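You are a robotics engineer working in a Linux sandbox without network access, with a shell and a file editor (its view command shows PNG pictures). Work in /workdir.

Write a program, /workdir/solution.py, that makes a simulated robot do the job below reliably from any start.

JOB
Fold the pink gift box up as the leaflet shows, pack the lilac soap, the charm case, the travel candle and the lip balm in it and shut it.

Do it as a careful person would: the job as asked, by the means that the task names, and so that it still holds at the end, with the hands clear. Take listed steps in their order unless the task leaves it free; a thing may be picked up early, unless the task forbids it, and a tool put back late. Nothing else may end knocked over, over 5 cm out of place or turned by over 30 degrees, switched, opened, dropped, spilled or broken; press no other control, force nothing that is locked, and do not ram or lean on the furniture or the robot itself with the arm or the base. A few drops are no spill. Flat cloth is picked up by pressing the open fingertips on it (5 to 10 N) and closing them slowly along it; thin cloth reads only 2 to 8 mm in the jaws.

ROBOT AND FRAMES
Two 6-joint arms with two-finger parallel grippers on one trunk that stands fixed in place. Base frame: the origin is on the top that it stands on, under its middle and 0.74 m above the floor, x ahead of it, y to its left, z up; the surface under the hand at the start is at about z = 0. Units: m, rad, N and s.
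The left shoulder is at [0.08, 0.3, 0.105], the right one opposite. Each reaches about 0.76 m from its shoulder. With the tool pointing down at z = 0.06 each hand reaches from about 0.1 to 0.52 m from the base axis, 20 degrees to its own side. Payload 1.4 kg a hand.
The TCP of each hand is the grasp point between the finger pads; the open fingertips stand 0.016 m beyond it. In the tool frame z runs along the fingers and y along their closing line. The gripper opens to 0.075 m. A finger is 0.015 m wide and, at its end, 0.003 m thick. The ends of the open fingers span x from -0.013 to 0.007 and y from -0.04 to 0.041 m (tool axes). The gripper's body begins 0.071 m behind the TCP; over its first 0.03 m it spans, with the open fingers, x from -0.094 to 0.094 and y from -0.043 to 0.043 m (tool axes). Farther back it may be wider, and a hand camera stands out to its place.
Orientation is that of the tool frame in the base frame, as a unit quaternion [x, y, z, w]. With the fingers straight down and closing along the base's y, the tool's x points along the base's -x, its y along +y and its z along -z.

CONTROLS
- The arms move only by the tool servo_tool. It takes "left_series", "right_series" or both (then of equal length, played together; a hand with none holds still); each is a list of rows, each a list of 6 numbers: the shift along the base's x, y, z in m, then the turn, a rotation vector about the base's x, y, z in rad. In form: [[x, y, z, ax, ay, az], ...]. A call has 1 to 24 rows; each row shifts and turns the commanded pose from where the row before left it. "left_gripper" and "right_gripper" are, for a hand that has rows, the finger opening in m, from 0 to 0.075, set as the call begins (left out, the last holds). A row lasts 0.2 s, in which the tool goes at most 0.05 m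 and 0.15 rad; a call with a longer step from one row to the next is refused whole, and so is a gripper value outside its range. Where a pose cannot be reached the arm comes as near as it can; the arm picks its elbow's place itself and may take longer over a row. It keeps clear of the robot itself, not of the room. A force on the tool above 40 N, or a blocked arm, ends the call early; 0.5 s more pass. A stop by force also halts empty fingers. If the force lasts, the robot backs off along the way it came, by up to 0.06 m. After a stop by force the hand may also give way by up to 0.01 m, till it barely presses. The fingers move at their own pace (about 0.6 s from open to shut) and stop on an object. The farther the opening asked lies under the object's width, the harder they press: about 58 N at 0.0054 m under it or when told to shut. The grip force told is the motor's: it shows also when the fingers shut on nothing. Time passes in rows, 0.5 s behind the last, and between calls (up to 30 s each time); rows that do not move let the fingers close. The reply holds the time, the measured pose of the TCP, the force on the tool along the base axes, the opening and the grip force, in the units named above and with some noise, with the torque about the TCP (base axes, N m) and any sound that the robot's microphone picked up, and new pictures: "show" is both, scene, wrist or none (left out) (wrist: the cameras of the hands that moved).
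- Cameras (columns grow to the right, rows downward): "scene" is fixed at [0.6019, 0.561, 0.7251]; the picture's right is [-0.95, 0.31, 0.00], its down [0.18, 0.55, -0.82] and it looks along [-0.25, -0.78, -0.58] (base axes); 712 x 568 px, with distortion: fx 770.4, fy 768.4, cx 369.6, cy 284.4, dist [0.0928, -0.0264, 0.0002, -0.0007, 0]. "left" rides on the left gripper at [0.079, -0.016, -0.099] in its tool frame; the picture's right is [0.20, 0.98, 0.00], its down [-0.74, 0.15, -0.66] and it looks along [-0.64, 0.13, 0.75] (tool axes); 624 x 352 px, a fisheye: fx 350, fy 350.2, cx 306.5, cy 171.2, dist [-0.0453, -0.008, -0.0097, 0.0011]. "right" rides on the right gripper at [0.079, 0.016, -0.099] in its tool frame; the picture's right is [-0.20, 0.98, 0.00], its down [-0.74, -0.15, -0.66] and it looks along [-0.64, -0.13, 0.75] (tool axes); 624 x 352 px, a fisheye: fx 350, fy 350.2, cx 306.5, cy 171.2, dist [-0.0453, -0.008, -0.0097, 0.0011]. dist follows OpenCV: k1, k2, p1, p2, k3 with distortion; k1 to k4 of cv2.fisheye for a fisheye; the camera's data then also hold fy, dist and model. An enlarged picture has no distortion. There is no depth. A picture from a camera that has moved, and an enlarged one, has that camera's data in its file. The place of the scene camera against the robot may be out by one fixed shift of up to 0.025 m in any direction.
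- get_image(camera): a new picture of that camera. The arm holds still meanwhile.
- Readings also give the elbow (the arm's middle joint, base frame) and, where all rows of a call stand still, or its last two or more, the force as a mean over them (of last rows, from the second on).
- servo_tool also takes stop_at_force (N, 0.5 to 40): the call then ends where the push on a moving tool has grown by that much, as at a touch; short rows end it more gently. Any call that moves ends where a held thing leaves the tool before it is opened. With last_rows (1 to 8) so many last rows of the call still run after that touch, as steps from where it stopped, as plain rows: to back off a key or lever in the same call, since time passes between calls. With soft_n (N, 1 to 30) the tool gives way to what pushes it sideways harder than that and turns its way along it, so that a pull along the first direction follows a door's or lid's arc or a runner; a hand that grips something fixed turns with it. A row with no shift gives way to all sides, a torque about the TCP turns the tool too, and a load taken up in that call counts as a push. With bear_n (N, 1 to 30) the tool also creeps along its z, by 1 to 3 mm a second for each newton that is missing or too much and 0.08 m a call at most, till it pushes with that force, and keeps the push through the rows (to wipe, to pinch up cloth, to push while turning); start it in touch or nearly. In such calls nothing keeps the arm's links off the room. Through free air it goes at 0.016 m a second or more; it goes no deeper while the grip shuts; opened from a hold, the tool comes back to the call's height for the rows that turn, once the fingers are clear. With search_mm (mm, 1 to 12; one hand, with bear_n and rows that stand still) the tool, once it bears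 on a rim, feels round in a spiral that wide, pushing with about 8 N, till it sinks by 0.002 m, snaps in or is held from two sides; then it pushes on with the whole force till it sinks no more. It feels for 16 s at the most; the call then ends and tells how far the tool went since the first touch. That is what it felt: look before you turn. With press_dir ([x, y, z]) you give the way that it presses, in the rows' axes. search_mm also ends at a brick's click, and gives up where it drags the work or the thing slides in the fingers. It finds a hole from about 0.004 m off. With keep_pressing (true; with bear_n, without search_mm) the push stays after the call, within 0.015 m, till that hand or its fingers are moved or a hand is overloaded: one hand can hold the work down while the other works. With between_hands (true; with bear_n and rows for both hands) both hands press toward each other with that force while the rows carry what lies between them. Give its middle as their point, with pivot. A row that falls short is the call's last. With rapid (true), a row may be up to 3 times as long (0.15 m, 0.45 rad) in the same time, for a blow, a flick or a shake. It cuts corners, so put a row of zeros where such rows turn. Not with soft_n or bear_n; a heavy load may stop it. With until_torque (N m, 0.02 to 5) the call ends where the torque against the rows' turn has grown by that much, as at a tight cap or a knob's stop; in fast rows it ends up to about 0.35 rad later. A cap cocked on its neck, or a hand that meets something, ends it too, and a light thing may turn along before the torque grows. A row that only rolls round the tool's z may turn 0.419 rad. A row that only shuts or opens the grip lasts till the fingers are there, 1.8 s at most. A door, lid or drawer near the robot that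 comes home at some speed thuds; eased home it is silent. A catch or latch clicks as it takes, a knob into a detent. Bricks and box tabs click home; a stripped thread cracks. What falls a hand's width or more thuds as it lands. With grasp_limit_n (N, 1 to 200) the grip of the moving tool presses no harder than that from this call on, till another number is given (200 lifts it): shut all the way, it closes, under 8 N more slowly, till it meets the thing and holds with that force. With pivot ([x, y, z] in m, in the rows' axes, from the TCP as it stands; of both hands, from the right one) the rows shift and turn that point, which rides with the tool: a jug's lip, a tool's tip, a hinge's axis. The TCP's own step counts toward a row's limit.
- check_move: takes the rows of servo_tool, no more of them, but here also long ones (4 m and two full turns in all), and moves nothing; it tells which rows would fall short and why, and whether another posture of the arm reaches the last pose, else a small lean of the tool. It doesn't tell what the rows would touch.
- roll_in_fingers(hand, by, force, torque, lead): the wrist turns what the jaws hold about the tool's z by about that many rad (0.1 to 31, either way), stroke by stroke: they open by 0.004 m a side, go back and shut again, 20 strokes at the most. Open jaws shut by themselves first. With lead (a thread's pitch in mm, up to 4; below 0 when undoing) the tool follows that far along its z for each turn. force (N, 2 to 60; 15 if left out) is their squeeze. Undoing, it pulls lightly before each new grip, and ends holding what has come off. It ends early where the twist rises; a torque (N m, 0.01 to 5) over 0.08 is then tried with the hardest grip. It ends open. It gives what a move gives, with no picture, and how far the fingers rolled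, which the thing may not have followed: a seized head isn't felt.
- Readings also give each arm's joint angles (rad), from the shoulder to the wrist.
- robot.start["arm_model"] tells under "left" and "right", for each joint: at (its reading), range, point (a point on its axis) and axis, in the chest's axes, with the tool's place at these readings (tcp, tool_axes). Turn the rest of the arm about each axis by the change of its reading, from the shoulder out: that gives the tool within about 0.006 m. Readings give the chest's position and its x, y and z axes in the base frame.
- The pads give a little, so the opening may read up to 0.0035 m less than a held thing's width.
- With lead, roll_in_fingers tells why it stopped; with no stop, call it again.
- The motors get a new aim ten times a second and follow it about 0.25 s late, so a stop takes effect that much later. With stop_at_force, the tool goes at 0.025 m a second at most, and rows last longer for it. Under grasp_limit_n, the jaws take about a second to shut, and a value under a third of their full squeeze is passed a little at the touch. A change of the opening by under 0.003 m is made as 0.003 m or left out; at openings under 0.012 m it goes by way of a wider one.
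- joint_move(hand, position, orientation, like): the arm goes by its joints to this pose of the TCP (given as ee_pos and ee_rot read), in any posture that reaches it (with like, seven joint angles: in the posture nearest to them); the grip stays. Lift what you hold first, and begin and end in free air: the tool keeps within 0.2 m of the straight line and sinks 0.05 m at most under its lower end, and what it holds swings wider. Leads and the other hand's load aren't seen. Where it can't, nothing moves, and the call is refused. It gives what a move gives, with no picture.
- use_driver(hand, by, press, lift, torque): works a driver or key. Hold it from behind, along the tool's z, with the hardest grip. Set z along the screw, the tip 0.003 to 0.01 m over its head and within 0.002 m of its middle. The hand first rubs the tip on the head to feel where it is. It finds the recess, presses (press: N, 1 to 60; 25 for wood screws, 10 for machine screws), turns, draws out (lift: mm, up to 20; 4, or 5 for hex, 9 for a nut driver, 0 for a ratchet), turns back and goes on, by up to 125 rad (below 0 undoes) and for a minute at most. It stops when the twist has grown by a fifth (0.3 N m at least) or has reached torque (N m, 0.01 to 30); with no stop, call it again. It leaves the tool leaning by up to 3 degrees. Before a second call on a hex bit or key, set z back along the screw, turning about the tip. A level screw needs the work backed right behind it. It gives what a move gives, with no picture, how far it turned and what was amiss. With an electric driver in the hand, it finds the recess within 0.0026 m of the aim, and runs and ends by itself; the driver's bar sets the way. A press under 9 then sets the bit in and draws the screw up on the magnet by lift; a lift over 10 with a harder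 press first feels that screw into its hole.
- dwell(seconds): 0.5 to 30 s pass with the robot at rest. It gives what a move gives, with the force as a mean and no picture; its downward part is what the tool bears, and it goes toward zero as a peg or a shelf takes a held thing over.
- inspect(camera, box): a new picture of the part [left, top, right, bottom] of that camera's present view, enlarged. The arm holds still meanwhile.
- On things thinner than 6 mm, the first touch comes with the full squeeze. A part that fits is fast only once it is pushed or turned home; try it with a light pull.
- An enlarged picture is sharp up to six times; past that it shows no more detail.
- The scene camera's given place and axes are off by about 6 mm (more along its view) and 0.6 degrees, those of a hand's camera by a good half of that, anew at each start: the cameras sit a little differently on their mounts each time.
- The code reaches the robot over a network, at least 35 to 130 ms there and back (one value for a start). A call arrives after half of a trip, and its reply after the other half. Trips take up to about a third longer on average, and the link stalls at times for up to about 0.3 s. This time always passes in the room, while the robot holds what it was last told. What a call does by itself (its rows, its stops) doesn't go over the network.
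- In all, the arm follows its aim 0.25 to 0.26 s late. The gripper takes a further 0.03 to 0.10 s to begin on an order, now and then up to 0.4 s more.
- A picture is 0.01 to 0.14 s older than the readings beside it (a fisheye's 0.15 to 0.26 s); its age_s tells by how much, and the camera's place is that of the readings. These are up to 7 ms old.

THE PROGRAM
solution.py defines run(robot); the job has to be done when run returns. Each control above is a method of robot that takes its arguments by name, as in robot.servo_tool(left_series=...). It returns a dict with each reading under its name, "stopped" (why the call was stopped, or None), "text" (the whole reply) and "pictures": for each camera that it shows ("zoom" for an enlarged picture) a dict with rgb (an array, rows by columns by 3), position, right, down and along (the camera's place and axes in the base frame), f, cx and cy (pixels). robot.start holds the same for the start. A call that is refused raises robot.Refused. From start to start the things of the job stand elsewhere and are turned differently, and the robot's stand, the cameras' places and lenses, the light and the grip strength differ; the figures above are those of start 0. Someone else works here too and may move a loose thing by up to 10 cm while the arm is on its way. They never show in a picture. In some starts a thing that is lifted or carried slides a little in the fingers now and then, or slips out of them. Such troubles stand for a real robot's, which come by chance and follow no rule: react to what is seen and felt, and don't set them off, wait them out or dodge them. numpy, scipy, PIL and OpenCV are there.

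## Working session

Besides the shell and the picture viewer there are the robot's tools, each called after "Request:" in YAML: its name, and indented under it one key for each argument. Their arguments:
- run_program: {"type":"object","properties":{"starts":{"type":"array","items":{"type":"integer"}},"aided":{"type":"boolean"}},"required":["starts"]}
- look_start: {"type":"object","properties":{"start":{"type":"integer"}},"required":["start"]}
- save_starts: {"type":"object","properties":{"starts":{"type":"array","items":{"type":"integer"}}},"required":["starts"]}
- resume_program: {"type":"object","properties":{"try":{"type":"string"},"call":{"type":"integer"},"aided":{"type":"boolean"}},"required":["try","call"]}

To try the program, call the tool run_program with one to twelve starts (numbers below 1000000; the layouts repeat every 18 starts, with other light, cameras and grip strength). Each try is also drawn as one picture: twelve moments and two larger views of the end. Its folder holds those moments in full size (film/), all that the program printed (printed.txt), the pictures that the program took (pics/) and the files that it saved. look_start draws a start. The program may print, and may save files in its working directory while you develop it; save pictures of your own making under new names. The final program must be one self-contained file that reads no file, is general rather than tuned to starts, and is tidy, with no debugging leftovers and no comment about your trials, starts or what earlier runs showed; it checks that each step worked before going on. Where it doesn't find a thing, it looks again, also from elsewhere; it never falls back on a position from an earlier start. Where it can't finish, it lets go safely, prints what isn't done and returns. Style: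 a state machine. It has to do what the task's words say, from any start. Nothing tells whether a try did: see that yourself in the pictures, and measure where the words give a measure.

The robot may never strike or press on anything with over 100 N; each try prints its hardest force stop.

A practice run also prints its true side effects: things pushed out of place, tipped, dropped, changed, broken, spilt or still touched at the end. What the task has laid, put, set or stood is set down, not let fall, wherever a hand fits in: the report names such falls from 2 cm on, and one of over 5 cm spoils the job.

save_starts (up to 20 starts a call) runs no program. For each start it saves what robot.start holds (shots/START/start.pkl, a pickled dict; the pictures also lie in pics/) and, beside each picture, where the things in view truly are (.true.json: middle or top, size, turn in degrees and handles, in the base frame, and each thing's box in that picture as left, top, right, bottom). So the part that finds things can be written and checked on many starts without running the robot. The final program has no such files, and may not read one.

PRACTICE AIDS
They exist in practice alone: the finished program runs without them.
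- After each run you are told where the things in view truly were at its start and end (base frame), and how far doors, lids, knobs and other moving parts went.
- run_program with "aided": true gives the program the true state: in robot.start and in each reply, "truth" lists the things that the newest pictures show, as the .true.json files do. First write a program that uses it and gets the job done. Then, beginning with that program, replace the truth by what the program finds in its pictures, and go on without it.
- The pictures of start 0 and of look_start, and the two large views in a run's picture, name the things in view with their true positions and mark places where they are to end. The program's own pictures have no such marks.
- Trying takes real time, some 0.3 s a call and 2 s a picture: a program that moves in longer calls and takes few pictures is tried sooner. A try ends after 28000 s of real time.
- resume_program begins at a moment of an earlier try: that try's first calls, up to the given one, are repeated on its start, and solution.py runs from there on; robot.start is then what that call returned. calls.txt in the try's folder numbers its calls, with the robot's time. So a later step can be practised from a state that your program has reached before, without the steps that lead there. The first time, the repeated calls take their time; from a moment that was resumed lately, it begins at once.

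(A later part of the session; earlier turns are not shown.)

```bash
cd /workdir && wc -l src/*.py && cat src/h_job.py
```

```text
   165 src/a_geom.py
   143 src/b_box.py
   140 src/c_view.py
   150 src/d_track.py
   107 src/e_find.py
   156 src/f_arms.py
   190 src/g_bench.py
   207 src/gg_gifts.py
   583 src/h_job.py
   121 src/x_base.py
    30 src/y_truth.py
    71 src/z_dev.py
  2063 total
# ---------------------------------------------------------------- the job

CALIBRATION = [vec(-0.45, 0.4, 1.55, 1.2, -0.5, -1.2), vec(0.2, 0.1, 2.25, 1.3, -1.25, -1.65),
               vec(0.15, -0.2, 2.4, 1.1, -1.2, -0.45), vec(-1, -0.05, 1.95, 1.2, 0.05, 1.8),
               vec(-0.9, 0.2, 1.7, 1.2, 0.35, 0.6)]
FRONT, LID = ["front", "top", "inner"], ["back", "lid", "tuck"]
SIDES = {"left": "side+", "right": "side-"}
WINGS = {"right": "wing+", "left": "wing-"}
SIDE_GRIPS = [edge_grip(name, 0.033, s * X, 0, 15) for name in SIDES.values() for s in (1, -1)]
WALL_GRIPS = SIDE_GRIPS + [front_grip(Y), front_grip(-Y)]

# Each ear's hand, and how far it is overbent. The ear of the side that no hand holds while the
# front is rolled is bent less, so that it springs against the front wall.
EARS = {"back ear+": ("left", 175), "front ear+": ("left", 135),
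        "back ear-": ("right", 175), "front ear-": ("right", 175)}

# The shapes in which the lid can come to rest, from open to shut.
LID_SHAPES = [dict(zip(LID, angles)) for angles in (
    (17, 1, 44), (46, 3, 44), (46, 25, 44), (48, 40, 60), (88, 92, 86))]
SHUT = LID_SHAPES[-1]

# The angles that the locked front wall holds.
LOCKED = {"top": 86, "inner": 94, "side+": 89.5, "side-": 89.5, "front ear+": 90, "front ear-": 90}

# Each gift's place in the box: x, y and heading.
SLOTS = {"lilac soap": (-0.005, 0.05, 0), "charm case": (0.015, -0.054, 90),
         "travel candle": (-0.035, -0.01, 0), "lip balm": (0.019, -0.0035, 90)}

# Corners of the floor that the lid's flaps leave free, and of each gift's share of it.
FLOOR = (-0.066, -0.083), (0.046, 0.082)
ZONES = {"lilac soap": ((-0.06, 0.016), (0.046, 0.082)),
         "charm case": ((-0.016, -0.083), (0.046, -0.025)),
         "travel candle": ((-0.066, -0.045), (-0.005, 0.02)), "lip balm": FLOOR}

# For each state: where to start again after trouble, and the creases that are then in doubt.
RESTARTS = {
    "survey": ("survey", []),
    "clear_table": ("survey", []),
    "centre_blank": ("survey", []),
    "calibrate": ("calibrate", []),
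    "overhang": ("overhang", []),
    "lift_sides": ("lift_sides", SIDES.values()),
    "fold_side": ("lift_sides", SIDES.values()),
    "fold_ear": ("fold_ear", EARS),
    "raise_front": ("raise_front", FRONT),
    "roll_front": ("raise_front", FRONT),
    "lock_front": ("check_front", FRONT),
    "fold_tuck": ("fold_tuck", LID),
    "fold_wing": ("fold_wing", WINGS.values()),
    "crease_wings": ("fold_wing", WINGS.values()),
    "pack": ("pack", []),
    "raise_lid": ("check_lid", []),
    "tuck_in": ("check_lid", []),
    "press_home": ("check_lid", []),
}

# How often a state may be entered, where that is not twelve times.
PATIENCE = {"clear_table": 20, "overhang": 16, "pack": 28}


def springs_to(angle):
    """The angle at which a crease comes to rest after it has been bent so far."""
    return 0.533 * (angle - 9) + 2


class Job(Packer):
    """The states. Each looks whether its work is done, does one piece of it if not, and
    gives the name of the state that comes next."""

    def __init__(self, robot):
        super().__init__(robot)
        self.packed, self.flush = [], False
        self.state, self.failed, self.trouble, self.visits = "survey", None, None, Counter()

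    def survey(self):
        self.pose_arms(HANDS, HIGH_UP * vec(1, 1, 1, 1, 0, 0))
        self.pose_arms(HANDS, HIGH_UP)
        views = [self.picture("scene")]
        self.tracker.locate(views)
        self.tracker.observe(views, 0.03, 8)
        views += self.scan(HIGH_UP)
        self.gifts = {}
        self.note_gifts(views, GIFTS)
        self.spots, self.edge = free_spots(views[1:]), front_edge(views[1:])
        self.arms.bounds = CELLS[0, bare_table(views[1:]).sum(0) > 25, 1][[0, -1]]
        return "clear_table"

    def clear_table(self):
        self.seek(GIFTS)
        for name, place in self.gifts.items():
            if abs(place[1, 3]) < WORK_WIDTH:
                self.park(name, relay=True)
                return "clear_table"
        return "centre_blank"

    def park(self, name, relay=False):
        """Carries a gift out of the work area, or else relays it to the hand that can."""
        others = [place[:3, 3] for other, place in self.gifts.items() if other != name]
        spots = [spot for spot in self.spots if all(norm(spot - other) > 0.1 for other in others)]
        aside = [spot for spot in spots if abs(spot[1]) > WORK_WIDTH + 0.02]
        aside.sort(key=lambda spot: norm((spot[0] - 0.22, abs(spot[1]) - 0.55))
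                   + 0.1 * norm(spot - self.gifts[name][:3, 3]))
        midway = sorted(spots + [self.box.centre + CARD / 2 * Z],
                        key=lambda spot: norm(spot - 0.27 * X)) if relay else []
        for spot in aside[:20] + midway[:1]:
            hand = "left" if spot[1] > 0 else "right"
            targets = [place for place in turned(pose(spot), 45) if abs(spot[1]) < WORK_WIDTH
                       or self.easiest(hand, turned(place, GIFTS[name].period), 26)[0] > 0.1]
            if targets and self.plan(name, targets, ANY_LEAN)[0] > 0.01:
                return self.carry(name, targets, ANY_LEAN)
        raise Trouble(f"there is no place to put the {name} aside")

    def centre_blank(self):
        middle = apply(self.box.place, -0.045 * X)
        if abs(middle[1]) < 0.09:
            return "calibrate"
        hand = "left" if middle[1] > 0 else "right"
        spot = middle + max(0.0, 0.24 - middle[0]) * X
        self.make_way(hand)
        self.drag({hand: spot}, pose(vec(0.26 - spot[0], -1.1 * spot[1], 0)) @ self.box.place)
        self.look()
        return "centre_blank"

    def calibrate(self):
        """Learns the arms' errors from pictures of the blank in several postures."""
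        self.look()
        for hand in HANDS:
            self.make_way(hand)
            for posture in CALIBRATION:
                self.pose_arms([hand], posture)
                self.glance(hand)
        for view in self.views:
            self.tracker.correct(view)
        self.edge = front_edge(self.views)
        return "overhang"

    def overhang(self):
        """Slides the blank until its front ears stand out over the table's edge."""
        goal = lying(self.edge - 0.022, 0, 0)
        miss = difference(self.box.place, goal)
        if abs(miss[0]) + 0.12 * abs(miss[5]) < 0.024 and abs(miss[1]) < 0.03:
            return "lift_sides"
        swing = np.clip(deg(miss[5]), -60, 60)
        if abs(swing) > 35:
            goal = lying(0.25, 0, self.box.heading + swing) @ pose(0.04 * X)
        middle = apply(self.box.place, -0.04 * X)
        self.drag({hand: middle + 0.1 * s * about(Z, -swing / 2) @ Y
                   for hand, s in HANDS.items()}, goal)
        self.look()
        return "overhang"

    def lift_sides(self):
        """Bends the side walls by their front ears, far enough to be gripped themselves."""
        flat = {hand: name for hand, name in SIDES.items() if self.box.angles[name] < 25}
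        if not flat:
            return "fold_side"
        if not near(self.box.place, lying(self.edge - 0.022, 0, 0), 0.04, 12):
            return "overhang"
        grips = {hand: edge_grip(name, 0.033, -X, -0.088, 22) for hand, name in flat.items()}

        def bent(box, angle):
            return box.folded(dict.fromkeys(flat.values(), angle))

        if len(flat) == 1:
            self.make_way(*flat)
        self.slide_on(grips, bent(self.box, 25), sink=0.007)
        self.clamp(grips, bent(self.box, 25).raised(0.002))
        home = self.box.placed(lying(0.3, 0, 0))
        self.guide(bent(home, 45).raised(0.002), bent(home, 84), bent(home, springs_to(84)))
        for hand in flat:
            self.release(hand, 0.03)
        self.tracker.expect(self.box, flat.values())
        self.look()
        return "lift_sides"

    def fold_side(self):
        for hand, name in SIDES.items():
            if self.box.angles[name] < 62:
                s = HANDS[hand]
                self.take(hand, edge_grip(name, 0.04, -X, 0, 15), 0.03)
                self.guide(self.box.placed(lying(0.3, 0.03 * s, -8 * s)).folded({name: 138}))
                self.guide(self.box.placed(lying(0.29, 0, 0)).folded({name: 74}))
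                self.release(hand)
                self.tracker.expect(self.box, [name])
                self.look()
                return "fold_side"
        return "fold_ear"

    def fold_ear(self):
        due = [name for name, (_, most) in EARS.items()
               if self.box.angles[name] < springs_to(most) - 22]
        if not due:
            return "raise_front"
        name, panel = due[0], PANELS[due[0]]
        hand, most = EARS[name]
        station = lying(0.29, 0, 8 * HANDS[hand])
        if not near(self.box.place, station, 0.06, 24):
            self.shift_box(station, SIDE_GRIPS)
            return "fold_ear"
        grip = name, fingertip(panel.hinge + 0.038 * panel.outward,
                               tool_axes(-HANDS[hand] * Y, -panel.outward))

        def within_reach(box, angles, margin):
            for angle in angles:
                if self.arms.ease(hand, on(box.folded({name: angle}), grip)) > margin:
                    return box.folded({name: angle})
            raise Trouble(f"the {name} is out of reach")

        self.take(hand, grip, shape=within_reach(self.box, np.arange(self.box.angles[name], 90, 5), 0.15))
        bent = within_reach(self.box.placed(station), range(most, 100, -5), 0)
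        rest = springs_to(bent.angles[name] - 12)
        self.guide(bent)
        self.guide(bent.placed(lying(0.28, 0, 0)).folded({name: rest + 10}))
        self.release(hand)
        self.tracker.expect(self.box.folded({name: rest}), [name])
        self.look()
        return "fold_ear"

    def raise_front(self):
        """The right hand tips the box by a side wall, so that the left can grip the front."""
        wall, edge = edge_grip("side-", 0.033, -X, 0.04, 28), edge_grip("inner", 0.03, Y, 0.025, 20)
        if self.arms.ease("right", on(self.box, wall), on(self.box, wall) @ pose(-0.05 * Z)) < 0.03:
            self.shift_box(lying(0.29, 0, 20), SIDE_GRIPS)
            return "raise_front"
        self.take("right", wall)
        flat = self.box.placed(lying(0.265, 0, 66)).folded({"side-": 80})
        if sum(self.box.angles[name] for name in FRONT) > 35:
            self.guide(flat.raised(0.003), flat)
            self.guide(flat.folded({"side-": 94}), right=("base", -14))
            return "roll_front"
        tipped = flat.placed(flat.place @ motion(vec(0, 0, 0, rad(-24), 0, 0), 0.11 * Y))
        self.guide(flat.raised(0.004), tipped.folded({"side-": 75}))
        self.slide_on({"left": edge}, flat.folded({"front": 30}), run_in=0.05)
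        self.guide(flat)
        self.clamp({"left": edge}, flat.folded({"front": 30}))
        self.guide(flat.folded({"front": 80, "side-": 76}), right=("base", -10), left=("front", 3))
        self.guide(flat.folded({"front": 80, "side-": 94}), flat.folded({"front": 92, "side-": 94}),
                   right=("base", -12), left=("front", 3.5))
        self.guide(self.box.folded({"front": 50}), right=("base", -14))
        self.release("left")
        self.tracker.expect(self.box.folded({"front": 42}), ["front"])
        self.glance("left")
        return "roll_front"

    def roll_front(self):
        """While the right hand holds the box, the left rolls the inner wall over the ears."""
        rolled = np.clip(self.box.angles["top"] + self.box.angles["inner"], 10, 110)
        opening = 0.052 if rolled < 70 else 0.04

        def aim(point, tilt, offset, force):
            tool = fingertip(point, about(Y, tilt) @ tool_axes(-Z, Y, 20), offset)
            return self.arms.solve("left", self.box.place @ tool, self.box.place[:3, :3] @ force)

        def push(front, roll, force, gap=0.0):
            top = min(68, max(roll / 2, roll - 12))
            frame = Box(lying(0, 0, 0), {"front": front, "top": top, "inner": roll - top}).frames["inner"]
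            return aim(apply(frame, vec(0.144, 0.045, -CARD / 2 - gap)),
                       np.interp(roll + front, (50, 100, 140, 215), (12, 25, 25, 4)), -opening / 2 - 0.002,
                       force * frame[:3, 2]
                       - min(force, np.interp(roll, (40, 85, 125), (0, 1.2, 5.5))) * X)

        def roll(angles, force):
            self.arms.play({"left": [push(90, max(angle, rolled), force) for angle in angles]},
                           pace=0.012)

        def pinch(width, height, load, squeeze=FULL_SQUEEZE):
            where = aim(vec(0.0682, 0.045, height), -2, max(width, 0.01) / 2, vec(-2, 0, -load))
            self.arms.play({"left": [where]}, {"left": width}, 0.012, 1, True, squeeze)

        self.arms.play({"left": self.arms.route("left", push(self.box.angles["front"], rolled, 0, 0.03),
                                                self.clearance())}, {"left": opening}, rest=1)
        self.glance("left")
        start = self.box.angles["front"]
        if start + rolled < 38:
            raise Trouble("the front wall is not up")
        self.arms.play({"left": [push(start + share * (90 - start), rolled, 2.5 * share)
                                 for share in np.linspace(0, 1, 5)]}, pace=0.02)
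        roll((25, 40, 55), 5)
        roll((70, 88), 7)
        # Easing off lets an ear that the wall has dragged along slide back under the wall's top.
        for angles, force in (((78,), 2), ((95,), 7), ((85,), 2), ((105, 125), 7)) * 3:
            roll(angles, force)
        if apply(self.arms.tool("left"), vec(0, -opening / 2, TIP))[2] > 0.05:
            raise Trouble("an ear is in the inner wall's way")
        pinch(0.029, 0.012, 3)
        pinch(0.029, 0.004, 10)
        # Prising the side outward makes its ear lift the wall's top, and the tabs off the base.
        self.hold_side(86, 0.5)
        for width in (0.018, 0):
            pinch(width, 0.005, 4)
        if not 0.006 < self.arms.width("left") < 0.012:
            raise Trouble("the inner wall does not come down")
        self.hold_side(89, 0)
        pinch(0, 0.008, 0, squeeze=3)
        return "lock_front"

    def hold_side(self, angle, torque):
        tool = on(self.box.folded({"side-": angle}), self.grips["right"])
        self.arms.play({"right": [self.arms.solve("right", tool, -12 * Z,
                                                  torque * self.box.place[:3, 0])]}, may_slip=True)

    def lock_front(self):
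        """While the left hand pinches the wall, the right presses on it until the tabs click."""
        spot = fingertip(vec(0.0585, -0.072, 0.045), tool_axes(vec(0.25, 0.25, -1), about(Z, 160) @ X))
        if "right" in self.grips:
            self.release("right", 0.024)
        self.arms.travel({"right": pose(0.018 * Z) @ self.box.place @ spot}, {"right": 0}, 0.045, 1)
        self.tracker.expect(self.box.folded({**LOCKED, "front": 90, "top": 68, "inner": 112}))
        self.glance("right")
        tool, way = self.box.place @ spot, 0.12 * self.box.place[:3, 0] - Z
        self.arms.settle({"right": pose(0.012 * Z) @ tool})

        def press(force):
            self.arms.play({"right": [self.arms.solve("right", tool, force * way)]},
                           pace=0.012, rest=1, may_slip=True)

        for force in (3, 12, 20, 25):
            press(force)
        # The pads hold the inner wall back, so they let go of it while it is being pressed.
        self.arms.play({"left": [self.arms.joints("left")]}, {"left": 0.0135}, rest=4, may_slip=True)
        self.arms.grip({"left": 0.02 if self.arms.clicks else 0})
        press(29)
        press(0)
        self.rise("right")
        if not self.arms.clicks and self.visits["lock_front"] % 4:
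            self.arms.play({"left": [self.arms.aim["left"]]}, {"left": 0}, may_slip=True, squeeze=3)
            return "lock_front"
        self.release("left", 0.03 if self.arms.clicks else 0.05)
        self.tracker.expect(self.box.folded(LOCKED), [] if self.arms.clicks else FRONT)
        self.look()
        return "check_front"

    def check_front(self):
        if self.box.angles["front"] < 78 or not self.arms.clicks:
            self.arms.clicks = 0
            return "raise_front"
        self.tracker.locked = {**LOCKED, "front": 89.3}
        return "fold_tuck"

    def fold_tuck(self):
        """The left hand tips the box by its front, so that the right can grip the lid's flap."""
        if self.box.angles["tuck"] > 30 and self.box.angles["back"] > 9:
            return "fold_wing"
        wall, edge = front_grip(Y), edge_grip("tuck", 0.027, Y, 0, 25)
        flat = self.box.placed(lying(0.27, 0.08, 108))
        self.take("left", wall)
        self.guide(flat.raised(0.003),
                   flat.placed(flat.place @ motion(vec(0, 0, 0, 0, rad(6), 0), 0.068 * X)))
        self.slide_on({"right": edge}, self.box.folded({"tuck": 20}))
        self.guide(flat)
        self.clamp({"right": edge}, flat.folded({"tuck": 25, "back": 4}))
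        self.guide(flat.folded({"tuck": 95, "back": 1}),
                   flat.folded({"tuck": 30, "lid": 8, "back": 64}))
        self.guide(flat.folded({"tuck": 48, "lid": 2, "back": 22}))
        self.release("right")
        self.release("left")
        self.tracker.expect(flat.folded({"tuck": 44, "lid": 1, "back": 17}), ["back", "tuck"])
        self.look()
        return "fold_tuck"

    def fold_wing(self):
        for hand, name in WINGS.items():
            if self.box.angles[name] < 50:
                station = lying(0.15, 0, 180)
                if not near(self.box.place, station, 0.03, 10):
                    self.shift_box(station, WALL_GRIPS)
                    return "fold_wing"
                grips = {hand: edge_grip(name, 0.028, X, -0.015, 20)}
                shape = self.box.folded({name: max(20, self.box.angles[name])})
                self.make_way(hand)
                self.slide_on(grips, shape, sink=0.006)
                self.clamp(grips, shape)
                self.guide(shape.placed(lying(0.17, 0, 180 - 12 * HANDS[hand])).folded({name: 135}))
                self.guide(shape.placed(station).folded({name: 75}))
                self.release(hand)
                self.tracker.expect(self.box.folded({name: 67}), [name])
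                self.look()
                return "fold_wing"
        return "crease_wings"

    def crease_wings(self):
        """Both hands iron the wings flat on the lid, so that they spring back to upright."""
        if min(self.box.angles[name] for name in WINGS.values()) > 82:
            return "pack"
        if not near(self.box.place, lying(0.15, 0, 180), 0.04, 12):
            self.shift_box(lying(0.15, 0, 180), WALL_GRIPS)
            return "crease_wings"
        opening, flat = 0.036, self.box.folded({"back": 0, "lid": 0})

        def finger(hand, box, inward, height):
            spot = vec(-0.181, -HANDS[hand] * (0.087 - inward), height)
            axes = box.place[:3, :3] @ about(X, 22 * HANDS[hand]) @ tool_axes(-Z, X, 10)
            return fingertip(apply(box.frames["lid"], spot), axes, HANDS[hand] * opening / 2)

        self.arms.travel({hand: finger(hand, self.box, -0.032, 0.06) for hand in HANDS},
                         dict.fromkeys(HANDS, opening), self.clearance())
        for *where, squeeze, load in ((self.box, -0.028, 0.021, 0, 0), (self.box, -0.003, 0.021, 1.8, 0),
                                      (flat, 0, 0.021, 2, 0), (flat, 0.01, 0.017, 4.5, 2),
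                                      (flat, 0.025, 0, 4, 7)):
            self.arms.play({hand: [self.arms.solve(hand, finger(hand, *where),
                                                   squeeze * s * flat.place[:3, 1] - load * Z)]
                            for hand, s in HANDS.items()}, pace=0.015)
        self.rise(*HANDS, height=0.07)
        self.tracker.expect(self.box.folded(dict.fromkeys(WINGS.values(), 89)), WINGS.values())
        self.look()
        return "crease_wings"

    def pack(self):
        station = lying(0.27, 0.085, 95)
        if not near(self.box.place, station, 0.035, 10):
            self.shift_box(station, WALL_GRIPS)
            return "pack"
        self.gifts = {name: place for name, place in self.gifts.items() if not self.by_box(place)}
        self.note_gifts(self.views, GIFTS, in_box=True)
        self.seek(GIFTS)
        if all(self.lies_in(name, FLOOR) for name in GIFTS):
            self.packed = list(GIFTS)
            return "raise_lid"
        self.packed = [name for name in GIFTS if self.lies_in(name, ZONES[name])]
        due = [name for name in GIFTS if name not in self.packed]
        targets = turned(self.box.place @ lying(*SLOTS[due[0]]), 180)
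        if self.plan(due[0], targets, BOX_LEAN)[0] < 0.02:
            self.park(due[0])
        else:
            self.carry(due[0], targets, BOX_LEAN)
        self.tracker.expect(self.box)
        self.look()
        return "pack"

    def lies_in(self, name, zone):
        outline = apply(invert(self.box.place) @ self.gifts[name], GIFTS[name].rings[1])[:, :2]
        excess = max((zone[0] - outline).max(), (outline - zone[1]).max())
        return excess < (0.003 if name in self.packed else 0)

    def poke(self, hand, point, pitch, force=ORIGIN, opening=0.0):
        """Joint aims for the lower fingertip at a point, the hand coming from its end of the box."""
        along = vec(-HANDS[hand] * np.cos(rad(pitch)), 0, -np.sin(rad(pitch)))
        tool = fingertip(point, tool_axes(along, Y, 12), HANDS[hand] * opening / 2)
        return self.arms.solve(hand, self.box.place @ tool, self.box.place[:3, :3] @ force)

    def raise_lid(self):
        """The right fingertip swings back wall and lid up; the left hand steadies the box."""
        def push(back, lid, pitch, radius):
            frame = Box(np.eye(4), {"back": back, "lid": lid}).frames["lid"]
            return self.poke("right", apply(frame, vec(-0.109 - radius, 0, -CARD)), pitch,
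                             0.14 / radius * frame[:3, 2])

        def lead(*points):
            self.arms.play({"left": [self.poke("left", vec(x, 0, z), pitch)
                                     for x, z, pitch in points]}, {"left": 0}, rest=1)

        self.take("left", front_grip(Y), 0.022)
        self.guide(self.box.placed(lying(0.28, 0.09, 95)))
        self.pose_arms(["right"], LOOKOUT)
        self.glance("right")
        under = [self.poke("right", vec(x, 0, 0.012), 25) for x in (-0.28, -0.24, -0.2)]
        self.arms.play({"right": self.arms.route("right", under[0], self.clearance())},
                       {"right": 0}, 0.048)
        self.arms.play({"right": under + [push(back, 5, 18, 0.085)
                                          for back in (20, 35, 50, 65, 80, 90)]}, pace=0.025)
        self.arms.play({"right": [push(70, 0, 18, 0.085)]})
        self.release("left", 0.022)
        self.arms.play({"left": [self.poke("left", vec(0.1, 0, 0.07), 65)]})
        lead((0.1, 0.04, 40), (0.068, 0.028, 35))
        self.arms.play({"right": [push(90, *step) for step in (
            (5, 18, 0.09), (20, 25, 0.09), (35, 35, 0.085), (50, 45, 0.08), (60, 50, 0.075))]},
            pace=0.02)
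        lead((0.115, 0.05, 40), (0.115, 0.13, 55))
        self.tracker.expect(self.box.folded({"back": 91, "lid": 54}), shapes=LID_SHAPES)
        self.glance("left")
        return "tuck_in"

    def tuck_in(self):
        """One left finger folds the flap in behind the front, and the other then shuts the lid.

        The right hand backs the box meanwhile.
        """
        opening = 0.04

        def push(lid, tuck, pitch, force, gap=0.0):
            frame = Box(np.eye(4), {"back": 88, "lid": lid, "tuck": tuck}).frames["tuck"]
            return self.poke("left", apply(frame, vec(-0.2523, 0, -CARD / 2 - gap)), pitch,
                             force * (frame[:3, 2] - 0.2 * Z), opening)

        def steady(force):
            return self.poke("right", vec(-0.07, 0, 0.032), 25, force * X)

        lid = self.box.angles["back"] + self.box.angles["lid"] - 88
        if not 42 < lid < 70:
            raise Trouble("the lid is not over the box")
        self.arms.play({"left": [push(lid, 45, 55, 0, 0.025), push(lid + 5, 60, 55, 1.5)]},
                       {"left": opening}, 0.02)
        self.arms.play({"right": [self.poke("right", vec(x, 0, z), pitch) for x, z, pitch in (
            (-0.05, 0.09, 40), (-0.1, 0.09, 30), (-0.1, 0.032, 25))] + [steady(1)]}, pace=0.025)
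        for step in ((66, 80, 45, 4), (68, 104, 40, 5.5), (74, 104, 40, 5.5), (81, 102, 45, 5)):
            self.arms.play({"left": [push(*step)], "right": [steady(step[-1])]}, pace=0.012)
        for x, z, pitch, force, load in ((0.05, 0.05, 65, 4.5, 2), (0.054, 0.05, 80, 3, 2.5),
                                         (0.066, 0.052, 88, 0, 2), (0.078, 0.05, 90, 0, 2.5),
                                         (0.078, 0.043, 90, 0, 4)):
            self.arms.play({"left": [self.poke("left", vec(x, 0, z), pitch, vec(-force, 0, -load),
                                               opening)],
                            "right": [steady(max(1, force))]}, pace=0.012)
        self.rise("left")
        self.release("right", 0)
        self.tracker.expect(self.box.folded(SHUT), shapes=LID_SHAPES)
        self.look()
        return "check_lid"

    def press_home(self):
        """Two fingertips press the lid flush with the front wall, and feel that it gets there."""
        spot = fingertip(vec(0.0575, 0, 0.0445), tool_axes(vec(0.08, 0, -1), about(Z, -12) @ X))
        tool = self.box.place @ spot
        self.arms.travel({"left": pose(0.025 * Z) @ tool}, {"left": 0.02}, self.clearance())
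        self.arms.settle({"left": pose(0.025 * Z) @ tool})
        self.arms.play({"left": [self.arms.solve("left", tool, -force * Z) for force in (0, 18)]},
                       pace=0.012, rest=3)
        self.flush = (self.arms.tool("left") - tool)[2, 3] < 0.008
        self.rise("left")
        self.tracker.expect(self.box, shapes=LID_SHAPES)
        self.look()
        return "check_lid"

    def check_lid(self):
        if self.box.angles["back"] + self.box.angles["lid"] < 155:
            self.flush = False
            return "raise_lid"
        return "done" if self.flush else "press_home"

    def let_go(self):
        """Sets down what is carried, frees the hands and lifts them clear."""
        if self.load:
            _, hand, lean, source = self.load
            if self.arms.width(hand) > 0.015:
                if not near(self.arms.tool(hand), grasp(source, lean), 0.02, 10):
                    self.ferry(source)
                self.arms.lower(hand, grasp(source, lean))
                self.unload()
            self.load = None
        for hand in list(self.grips):
            self.release(hand, 0.03)
        self.rise(*HANDS, height=0.06)

    def recover(self):
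        """Lets go, finds the box anew and goes back to the start of the step that failed."""
        state, creases = RESTARTS[self.failed]
        self.misses, self.attempt = self.misses + self.attempt, []
        self.let_go()
        if state != "survey":
            box = Box(lying(*self.box.centre[:2], self.box.heading), self.rested)
            self.tracker.expect(box, creases, LID_SHAPES if state == "check_lid" else ())
            self.look()
        return state

    def step(self):
        try:
            return getattr(self, self.state)()
        except (Trouble, self.robot.Refused) as trouble:
            self.trouble = trouble
            if self.state != "recover":
                self.failed = self.state
            return "recover"

    def give_up(self):
        state = self.failed if self.state == "recover" else self.state
        missing = ", ".join(name for name in GIFTS if name not in self.packed) or "none"
        print(f"Not done: the box is not shut. Stopped at '{state.replace('_', ' ')}' "
              f"({self.trouble or 'no progress'}). Gifts not packed: {missing}.")
        for _ in range(3):
            try:
                return self.let_go()
            except (Trouble, self.robot.Refused):
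                continue

    def work(self):
        while self.state != "done":
            self.visits[self.state] += 1
            if self.visits[self.state] > PATIENCE.get(self.state, 12):
                return self.give_up()
            self.state = self.step()


def run(robot):
    Job(robot).work()
```

```bash
cd /workdir && cat src/a_geom.py src/b_box.py src/f_arms.py
```

```text
"""Folds the pink gift box, packs the four gifts into it and shuts it."""
from collections import Counter
from itertools import repeat

import cv2
import numpy as np
from scipy.spatial.transform import Rotation

# ---------------------------------------------------------------- geometry
# Poses are 4 x 4 matrices. Angles are in degrees, except for the arms' joints.

rad, deg, norm, invert = np.radians, np.degrees, np.linalg.norm, np.linalg.inv
X, Y, Z = np.eye(3)
ORIGIN = np.zeros(3)


class Trouble(Exception):
    """A step did not go as intended."""


def vec(*values):
    return np.array(values, float)


def unit(v):
    return v / norm(v)


def wrap(angle):
    return (angle + 180.0) % 360.0 - 180.0


def bearing(v):
    return deg(np.arctan2(v[1], v[0]))


def turn(vector):
    return cv2.Rodrigues(np.asarray(vector, float))[0]


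def about(axis, angle):
    return turn(axis * rad(angle))


def pose(position, axes=np.eye(3)):
    matrix = np.eye(4)
    matrix[:3, :3], matrix[:3, 3] = axes, position
    return matrix


def apply(matrix, points):
    return points @ matrix[:3, :3].T + matrix[:3, 3]


def motion(six, centre):
    """The pose change for a shift and a rotation vector about a centre."""
    axes = turn(six[3:])
    return pose(centre - axes @ centre + six[:3], axes)


def twists(axes, centre):
    """Shifts along three axes and turns about them at a centre, as columns about the origin."""
    return np.block([[axes, np.cross(centre, axes.T).T], [np.zeros((3, 3)), axes]])


def difference(a, b):
    """The shift and rotation vector that lead from pose a to pose b."""
    return np.r_[b[:3, 3] - a[:3, 3], Rotation.from_matrix(b[:3, :3] @ a[:3, :3].T).as_rotvec()]


def blend(a, b, share):
    return motion(share * difference(a, b), a[:3, 3]) @ a


def shares(amount):
    """Even fractions up to 1, as many as the amount rounded up."""
    count = max(1, int(np.ceil(amount)))
    return np.arange(1, count + 1) / count


def tool_axes(along, camera_side, lean=0.0):
    """Fingers along one direction, the camera toward another, the hand leaning toward it."""
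    z = unit(along)
    x = unit(camera_side - z * (z @ camera_side))
    return np.stack([x, np.cross(z, x), z], 1) @ about(Y, -lean)


# ---------------------------------------------------------------- arm model

HANDS = {"left": 1, "right": -1}
OTHER = {"left": "right", "right": "left"}
JOINT_LOW = vec(-2.58, -1.536, 0.035, -1.536, -1.536, -2.059)
JOINT_HIGH = vec(2.58, 2.059, 3.054, 1.536, 1.536, 2.059)
JOINT_STIFFNESS = vec(80, 80, 80, 10, 10, 10)
FLANGE = np.array([[0, 0, 1], [0, 1, 0], [-1, 0, 0.0]])
HAND_CAMERA = vec(0.079, 0, -0.099)
HAND_BALLS = np.array(
    [(-0.039, 0, -0.098, 0.072), (-0.052, 0, -0.164, 0.06), (0.071, 0, -0.114, 0.04)]
    + [(x, s * y, z, radius) for s in (1, -1) for x, y, z, radius in (
        (-0.076, 0.048, -0.06, 0.028), (0.002, 0.049, -0.051, 0.024), (0, 0.04, 0.016, 0.008))])
TIP = 0.016
OPEN = 0.075


def shoulder(hand):
    return vec(0.06, 0.3 * HANDS[hand], 0.105)


def forward(hand, q):
    """The tool's pose for six joint angles, and the joints' twists about the origin."""
    links = [(Z, (0.02, 0, 0)), (Y, (0, 0, 0.264)), (Y, (0.245, 0, 0.06)),
             (Y, (0.074, 0, 0)), (Z, (0, 0, 0)), (X, (0.1663, 0, -0.044))]
    point, axes, joints = shoulder(hand), np.eye(3), []
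    for (axis, link), angle in zip(links, q - vec(0, 0, np.pi / 2, 0, 0, 0)):
        joints.append((point, axes @ axis))
        axes = axes @ turn(axis * angle)
        point = point + axes @ link
    points, spins = (np.array(a) for a in zip(*joints))
    return pose(point, axes @ FLANGE), np.hstack([np.cross(points, spins), spins]).T


def inverse(hand, tool):
    """Joint angles for a tool pose; beyond the arm's length the elbow comes out straight."""
    wrist = apply(tool, vec(-0.044, 0, -0.1663)) - shoulder(hand)
    swing = np.arctan2(wrist[1], wrist[0])
    m = turn(-swing * Z) @ tool[:3, :3] @ FLANGE.T
    pitch = (np.arctan2(-m[2, 0], m[0, 0]) + 1.5) % (2 * np.pi) - 1.5
    r = np.hypot(wrist[0], wrist[1]) - 0.02 - 0.074 * np.cos(pitch)
    z = wrist[2] + 0.074 * np.sin(pitch)
    upper, fore = 0.264, np.hypot(0.245, 0.06)
    bend = np.arccos(np.clip((r * r + z * z - upper**2 - fore**2) / (2 * upper * fore), -1, 1))
    lift = np.arctan2(r, z) - np.arctan2(fore * np.sin(bend), upper + fore * np.cos(bend))
    elbow = bend + np.arctan2(0.06, 0.245)
    return vec(swing, lift, elbow, pitch - lift - elbow + np.pi / 2,
               np.arcsin(np.clip(m[1, 0], -1, 1)), np.arctan2(-m[1, 2], m[1, 1]))


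def bounded(q):
    return np.clip(q, JOINT_LOW, JOINT_HIGH)


def slack(q):
    """How far the joints are from their ends and from a straight elbow."""
    return min(np.min(q - JOINT_LOW), np.min(JOINT_HIGH - q), q[2] - 0.5)


def room(hand, q, bounds=(-1, 1)):
    """How far the hand is from the mast, its own arm, what stands behind, and two bounds in y."""
    foot = shoulder(hand) * (1, 1, 0)
    top = shoulder(hand) + turn(q[0] * Z) @ (0.02 * X)
    elbow = top + turn(q[0] * Z) @ turn(q[1] * Y) @ (0.264 * Z)
    balls = apply(forward(hand, q)[0], HAND_BALLS[:, :3])
    posts = [(0.042 * X, vec(-0.167, 0, 0.45), 0.017), (ORIGIN, 0.006 * Z, 0.057),
             (foot - 0.063 * Y, foot + 0.063 * Y, 0.061), (top, elbow, 0.04)]
    gaps = [norm(np.linspace(start, end, 16)[:, None] - balls, axis=2) - radius
            for start, end, radius in posts]
    gaps += [balls @ vec(0.87, 0, 0.5) + 0.035, balls[:, 1] - bounds[0], bounds[1] - balls[:, 1]]
    return (np.vstack(gaps) - HAND_BALLS[:, 3]).min()


def fingertip(point, axes, offset=0.0):
    """The tool pose that has a fingertip, so far along the closing line, at a point."""
    return pose(point - axes @ vec(0, offset, TIP), axes)


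# ---------------------------------------------------------------- box model
# Box frame: origin in the middle of the base, x toward the front wall, z up.
# "+" and "-" name the panels on its +y and -y side. Outlines are in mm, flat.

CARD = 0.003
TAG = {1: "+", -1: "-"}


class Panel:
    """A convex piece of card that hinges on its parent; `cuts` are its free edges."""

    def __init__(self, parent, hinge, outward, outline, cuts):
        self.parent = parent
        self.hinge = vec(*hinge, 0) / 1000
        self.outward = vec(*outward, 0)
        self.axis = np.cross(self.outward, Z)
        self.outline = np.array([(u, v, 0) for u, v in outline]) / 1000
        steps = np.roll(self.outline, -1, 0) - self.outline
        self.normals = np.cross(steps, Z) / norm(steps, axis=1)[:, None]
        self.normals *= np.sign(self.normals[0] @ (self.outline[0] - self.outline.mean(0)))
        self.bounds = np.sum(self.outline * self.normals, 1)
        marks = [(i, share) for i, step in enumerate(steps)
                 for share in shares(norm(step) / 0.005)[:-1]]
        self.cut = [i in cuts for i, _ in marks]
        self.rim = np.array([(self.outline[i] + steps[i] * share
                              + self.normals[i] * (i not in cuts) * CARD / 2, self.normals[i])
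                             for i, share in marks])


def across(near, far, near_half, far_half):
    return [(near, -near_half), (near, near_half), (far, far_half), (far, -far_half)]


def make_panels():
    panels = {
        "base": Panel(None, (0, 0), (1, 0), across(-66.6, 66.7, 91.5, 91.5), []),
        "front": Panel("base", (66.7, 0), (1, 0), across(66.7, 109.7, 92, 92), [1, 3]),
        "top": Panel("front", (109.7, 0), (1, 0), across(109.7, 116.4, 88, 88), []),
        "inner": Panel("top", (116.4, 0), (1, 0), across(116.4, 156.6, 88.4, 85.4), [1, 2, 3]),
        "back": Panel("base", (-66.6, 0), (-1, 0), across(-66.6, -109.3, 91, 91), [1, 3]),
        "lid": Panel("back", (-109.3, 0), (-1, 0), across(-109.3, -232.3, 87, 87), []),
        "tuck": Panel("lid", (-232.3, 0), (-1, 0), across(-232.3, -267, 82, 70), [1, 2, 3]),
    }
    for s, tag in TAG.items():
        shapes = {
            "side": ("base", (0, 91.5), (0, 1),
                     [(-63.2, 91.5), (63.2, 91.5), (63.2, 134.7), (-63.2, 134.7)], [2]),
            "front ear": ("side" + tag, (63.2, 113.8), (1, 0),
                          [(63.2, 132.7), (63.2, 94.4), (117.8, 94.4), (117.8, 123), (98, 132.7)],
                          [1, 2, 3, 4]),
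            "back ear": ("side" + tag, (-63.2, 113.8), (-1, 0),
                         [(-63.2, 132.7), (-63.2, 94), (-112, 94), (-112, 123), (-95, 132.7)],
                         [1, 2, 3, 4]),
            "wing": ("lid", (-171.4, 86.7), (0, 1),
                     [(-227, 87), (-115, 87), (-119, 96), (-129, 106), (-141, 115),
                      (-155, 121.2), (-213, 121.2)], [1, 2, 3, 4, 5, 6]),
        }
        for name, (parent, hinge, outward, outline, cuts) in shapes.items():
            panels[name + tag] = Panel(parent, (hinge[0], s * hinge[1]),
                                       (outward[0], s * outward[1]),
                                       [(u, s * v) for u, v in outline], cuts)
    return panels


def hangs_on(name, crease):
    return name is not None and (name == crease or hangs_on(PANELS[name].parent, crease))


PANELS = make_panels()
CREASES = list(PANELS)[1:]
RIM_CUT = np.concatenate([panel.cut for panel in PANELS.values()])
RIM_HANGS = np.array([[hangs_on(name, crease) for crease in CREASES]
                      for name, panel in PANELS.items() for _ in panel.rim])


def lying(x, y, heading):
    return pose((x, y, CARD / 2), about(Z, heading))


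class Box:
    """The pose of the box, the angle of each crease, and the frames of its panels."""

    def __init__(self, place, angles=()):
        self.place, self.centre, self.heading = place, place[:3, 3], bearing(place[:, 0])
        self.angles = {**dict.fromkeys(CREASES, 0.0), **dict(angles)}
        self.frames = {"base": place}
        for name in CREASES:
            panel = PANELS[name]
            fold = motion(np.r_[ORIGIN, panel.axis * rad(self.angles[name])], panel.hinge)
            self.frames[name] = self.frames[panel.parent] @ fold

    def folded(self, angles):
        return Box(self.place, {**self.angles, **angles})

    def placed(self, place):
        return Box(place, self.angles)

    def raised(self, height):
        return self.placed(pose(height * Z) @ self.place)

    def stages(self, goal):
        """Small steps from this state to another."""
        change = {name: goal.angles[name] - self.angles[name] for name in CREASES}
        step = difference(self.place, goal.place)
        amount = max(norm(step[:3]) / 0.04, norm(step[3:]) / 0.14,
                     max(abs(a) for a in change.values()) / 8)
        return [Box(blend(self.place, goal.place, share),
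                    {name: self.angles[name] + share * change[name] for name in CREASES})
                for share in shares(amount)]

    def hinge(self, name):
        """A point on a crease, and its direction."""
        frame, panel = self.frames[name], PANELS[name]
        return apply(frame, panel.hinge), frame[:3, :3] @ panel.axis

    def corners(self):
        return np.concatenate([apply(self.frames[n], p.outline) for n, p in PANELS.items()])

    def rim(self):
        """Points on all edges, with the outward direction and the panel's normal at each."""
        parts = []
        for name, frame in self.frames.items():
            points, outward = np.moveaxis(PANELS[name].rim @ frame[:3, :3].T, 1, 0)
            parts.append([points + frame[:3, 3], outward, np.zeros_like(points) + frame[:3, 2]])
        return np.concatenate(parts, 1)

    def covers(self, eye, points):
        """Which of the points have card before or behind them as seen from the eye."""
        return self.hides(eye, eye + 5 * (points - eye))

    def hides(self, eye, points):
        """Which of the points lie behind some panel as seen from the eye."""
        hidden = np.zeros(len(points), bool)
        for name, frame in self.frames.items():
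            panel, back = PANELS[name], invert(frame)
            start, ends = apply(back, eye), apply(back, points)
            crossing = ends[:, 2] * np.sign(start[2]) < -CARD / 4
            share = start[2] / np.where(crossing, start[2] - ends[:, 2], 1.0)
            hits = start + share[:, None] * (ends - start)
            hidden |= crossing & ((hits @ panel.normals.T - panel.bounds).max(1) < CARD / 2)
        return hidden


# ---------------------------------------------------------------- arm motion

HAND_HULL = np.array([(0, -0.04, TIP), (0, 0.04, TIP), (-0.095, -0.05, -0.055),
                      (-0.095, 0.05, -0.055), (0.01, -0.06, -0.06), (0.01, 0.06, -0.06),
                      (0.1, 0, -0.08)])
FULL_SQUEEZE = 200


class Arms:
    """Moves the arms along paths of joint readings, made from true poses."""

    def __init__(self, robot, tracker):
        self.robot, self.tracker = robot, tracker
        self.reply = robot.dwell(seconds=0.5)
        self.aim = {hand: self.joints(hand) for hand in HANDS}
        self.squeeze = dict.fromkeys(HANDS, FULL_SQUEEZE)
        self.clicks, self.bounds = 0, (-1, 1)

    def joints(self, hand):
        axes = Rotation.from_quat(self.reply[hand + "_ee_rot"]).as_matrix()
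        return inverse(hand, pose(self.reply[hand + "_ee_pos"], axes))

    def tool(self, hand):
        return self.tracker.tool(hand, self.joints(hand))

    def width(self, hand):
        return self.reply[hand + "_grip_width"]

    def ease(self, hand, *tools):
        """How freely the arm takes the worst of these poses; below 0, it cannot."""
        postures = [self.tracker.joints(hand, tool) for tool in tools]
        least = min(slack(q) for q in postures)
        return least if least < 0 else min(least, *(8 * room(hand, q, self.bounds) for q in postures))

    def nearest(self, hand, tool):
        """Joint aims for a pose; where the wrist is at its end, the tool leans to get there."""
        ideal = self.tracker.joints(hand, tool)
        q = bounded(ideal)
        for _ in range(2 * np.any(q[3:] != ideal[3:])):
            spins = forward(hand, q)[1][:, :3]
            slope = spins[:3] + np.cross(spins[3:].T, tool[:3, 3]).T
            miss = (tool - self.tracker.tool(hand, q))[:3, 3]
            q[:3] += np.linalg.solve(slope.T @ slope + 0.003 * np.eye(3), slope.T @ miss)
        return bounded(q)

    def passing(self, hand, tool):
        """Joint aims for a pose on the way, moved aside if the mast or the own arm is too near."""
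        def spare(tool):
            return room(hand, self.nearest(hand, tool))

        for _ in range(5):
            if spare(tool) < 0.025:
                tool = max((pose(0.012 * way) @ tool for way in (ORIGIN, X, Y, -Y, Z)), key=spare)
        return self.nearest(hand, tool)

    def solve(self, hand, tool, force=ORIGIN, torque=ORIGIN):
        """Joint aims for a pose, set beyond it so that the soft joints push with a force."""
        if slack(self.tracker.joints(hand, tool)) < -0.12:
            raise Trouble(f"the {hand} hand cannot reach its goal")
        q = self.nearest(hand, tool)
        wrench = np.r_[force, np.cross(apply(tool, TIP * Z), force) + torque]
        return q + wrench @ forward(hand, q)[1] / JOINT_STIFFNESS

    def play(self, paths, grips=None, pace=0.03, rest=0, may_slip=False, squeeze=FULL_SQUEEZE):
        """Runs paths of joint aims, the hands in step, at `pace` metres a row at most.

        With `may_slip`, the move goes on to its end when card leaves the jaws.
        """
        rows = {hand: [] for hand in paths}
        for i in range(max(len(path) for path in paths.values())):
            legs = {hand: (self.aim[hand], bounded(path[min(i, len(path) - 1)]))
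                    for hand, path in paths.items()}
            amount = max(self.rows_needed(hand, *leg, pace) for hand, leg in legs.items())
            for hand, (start, end) in legs.items():
                rows[hand] += self.steps(hand, start, end, amount).tolist()
                self.aim[hand] = end
        orders = {hand + "_gripper": float(width) for hand, width in (grips or {}).items()}
        if any(self.squeeze[hand] != squeeze for hand in grips or ()):
            orders["grasp_limit_n"] = squeeze
            self.squeeze.update(dict.fromkeys(paths, squeeze))
        rows = {hand + "_series": part + [[0.0] * 6] * rest for hand, part in rows.items()}
        for i in range(0, max(len(part) for part in rows.values()), 24):
            self.reply = self.robot.servo_tool(
                **{key: part[i:i + 24] for key, part in rows.items()}, **orders)
            self.clicks += (self.reply.get("heard") or "").count("click")
            orders = {}
            if self.reply["stopped"] or "out of reach" in self.reply["text"]:
                ends = {hand: [q] for hand, q in self.aim.items()}
                self.aim = {hand: self.joints(hand) for hand in HANDS}
                reason = self.reply["stopped"] or "an arm fell short of its path"
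                if may_slip and "left the tool" in reason:
                    return self.play(ends, grips, pace, rest, may_slip, squeeze)
                raise Trouble(reason)

    @staticmethod
    def steps(hand, start, end, amount):
        tools = [forward(hand, start + share * (end - start))[0] for share in (0, *shares(amount))]
        return np.array([difference(a, b) for a, b in zip(tools, tools[1:])])

    def rows_needed(self, hand, start, end, pace):
        steps = self.steps(hand, start, end, np.abs(end - start).sum() / 0.15)
        return len(steps) * max(norm(steps[:, :3], axis=1).max() / pace,
                                norm(steps[:, 3:], axis=1).max() / 0.147)

    def line(self, hand, tool):
        """Joint aims along the straight way from where the tool is to a pose."""
        start = self.tool(hand)
        step = difference(start, tool)
        return [self.solve(hand, blend(start, tool, share))
                for share in shares(max(norm(step[:3]) / 0.055, norm(step[3:]) / 0.28))]

    def move(self, hand, tool, grip=None, pace=0.02, rest=0):
        self.play({hand: self.line(hand, tool)}, None if grip is None else {hand: grip}, pace, rest)

    def grip(self, grips):
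        self.play({hand: [self.aim[hand]] for hand in grips}, grips)

    def settle(self, goals):
        """Makes up for the joints' friction, so that the tools come to rest at their goals."""
        for _ in range(2):
            if all(norm(difference(self.tool(hand), tool)[:3]) < 0.002
                   for hand, tool in goals.items()):
                return
            self.play({hand: [self.aim[hand] + np.clip(self.solve(hand, tool) - self.joints(hand),
                                                       -0.03, 0.03)]
                       for hand, tool in goals.items()})

    def lower(self, hand, tool):
        """Lowers the tool over a pose until it rests on something; gives its height over it."""
        start, lag = (self.tool(hand) - tool)[2, 3], 0
        for goal in (0.65 * start, 0.2 * start, -0.009):
            self.play({hand: [self.solve(hand, pose(goal * Z) @ tool) + lag]}, pace=0.015)
            height = (self.tool(hand) - tool)[2, 3]
            lag = np.clip(self.aim[hand] - self.joints(hand), -0.01, 0.01)
            if height > goal + 0.012:
                break
        self.play({hand: [self.joints(hand)]})
        return height

    def route(self, hand, end, height):
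        """Joint aims up, across and down to a posture, the hand keeping above a height."""
        start, path = self.joints(hand), []
        for share in (0, *shares(np.abs(end - start).max() / 0.42)):
            tool = self.tracker.tool(hand, start + share * (end - start))
            lack = max(0.0, height - apply(tool, HAND_HULL)[:, 2].min())
            if 0 < share < 1:
                path.append(self.passing(hand, pose(lack * Z) @ tool))
            elif lack:
                path.append(self.nearest(hand, pose(lack * Z) @ tool))
        return path + [end]

    def travel(self, goals, grips=None, height=0.08, rest=0):
        self.play({hand: self.route(hand, self.solve(hand, tool), height)
                   for hand, tool in goals.items()}, grips, 0.048, rest)
```

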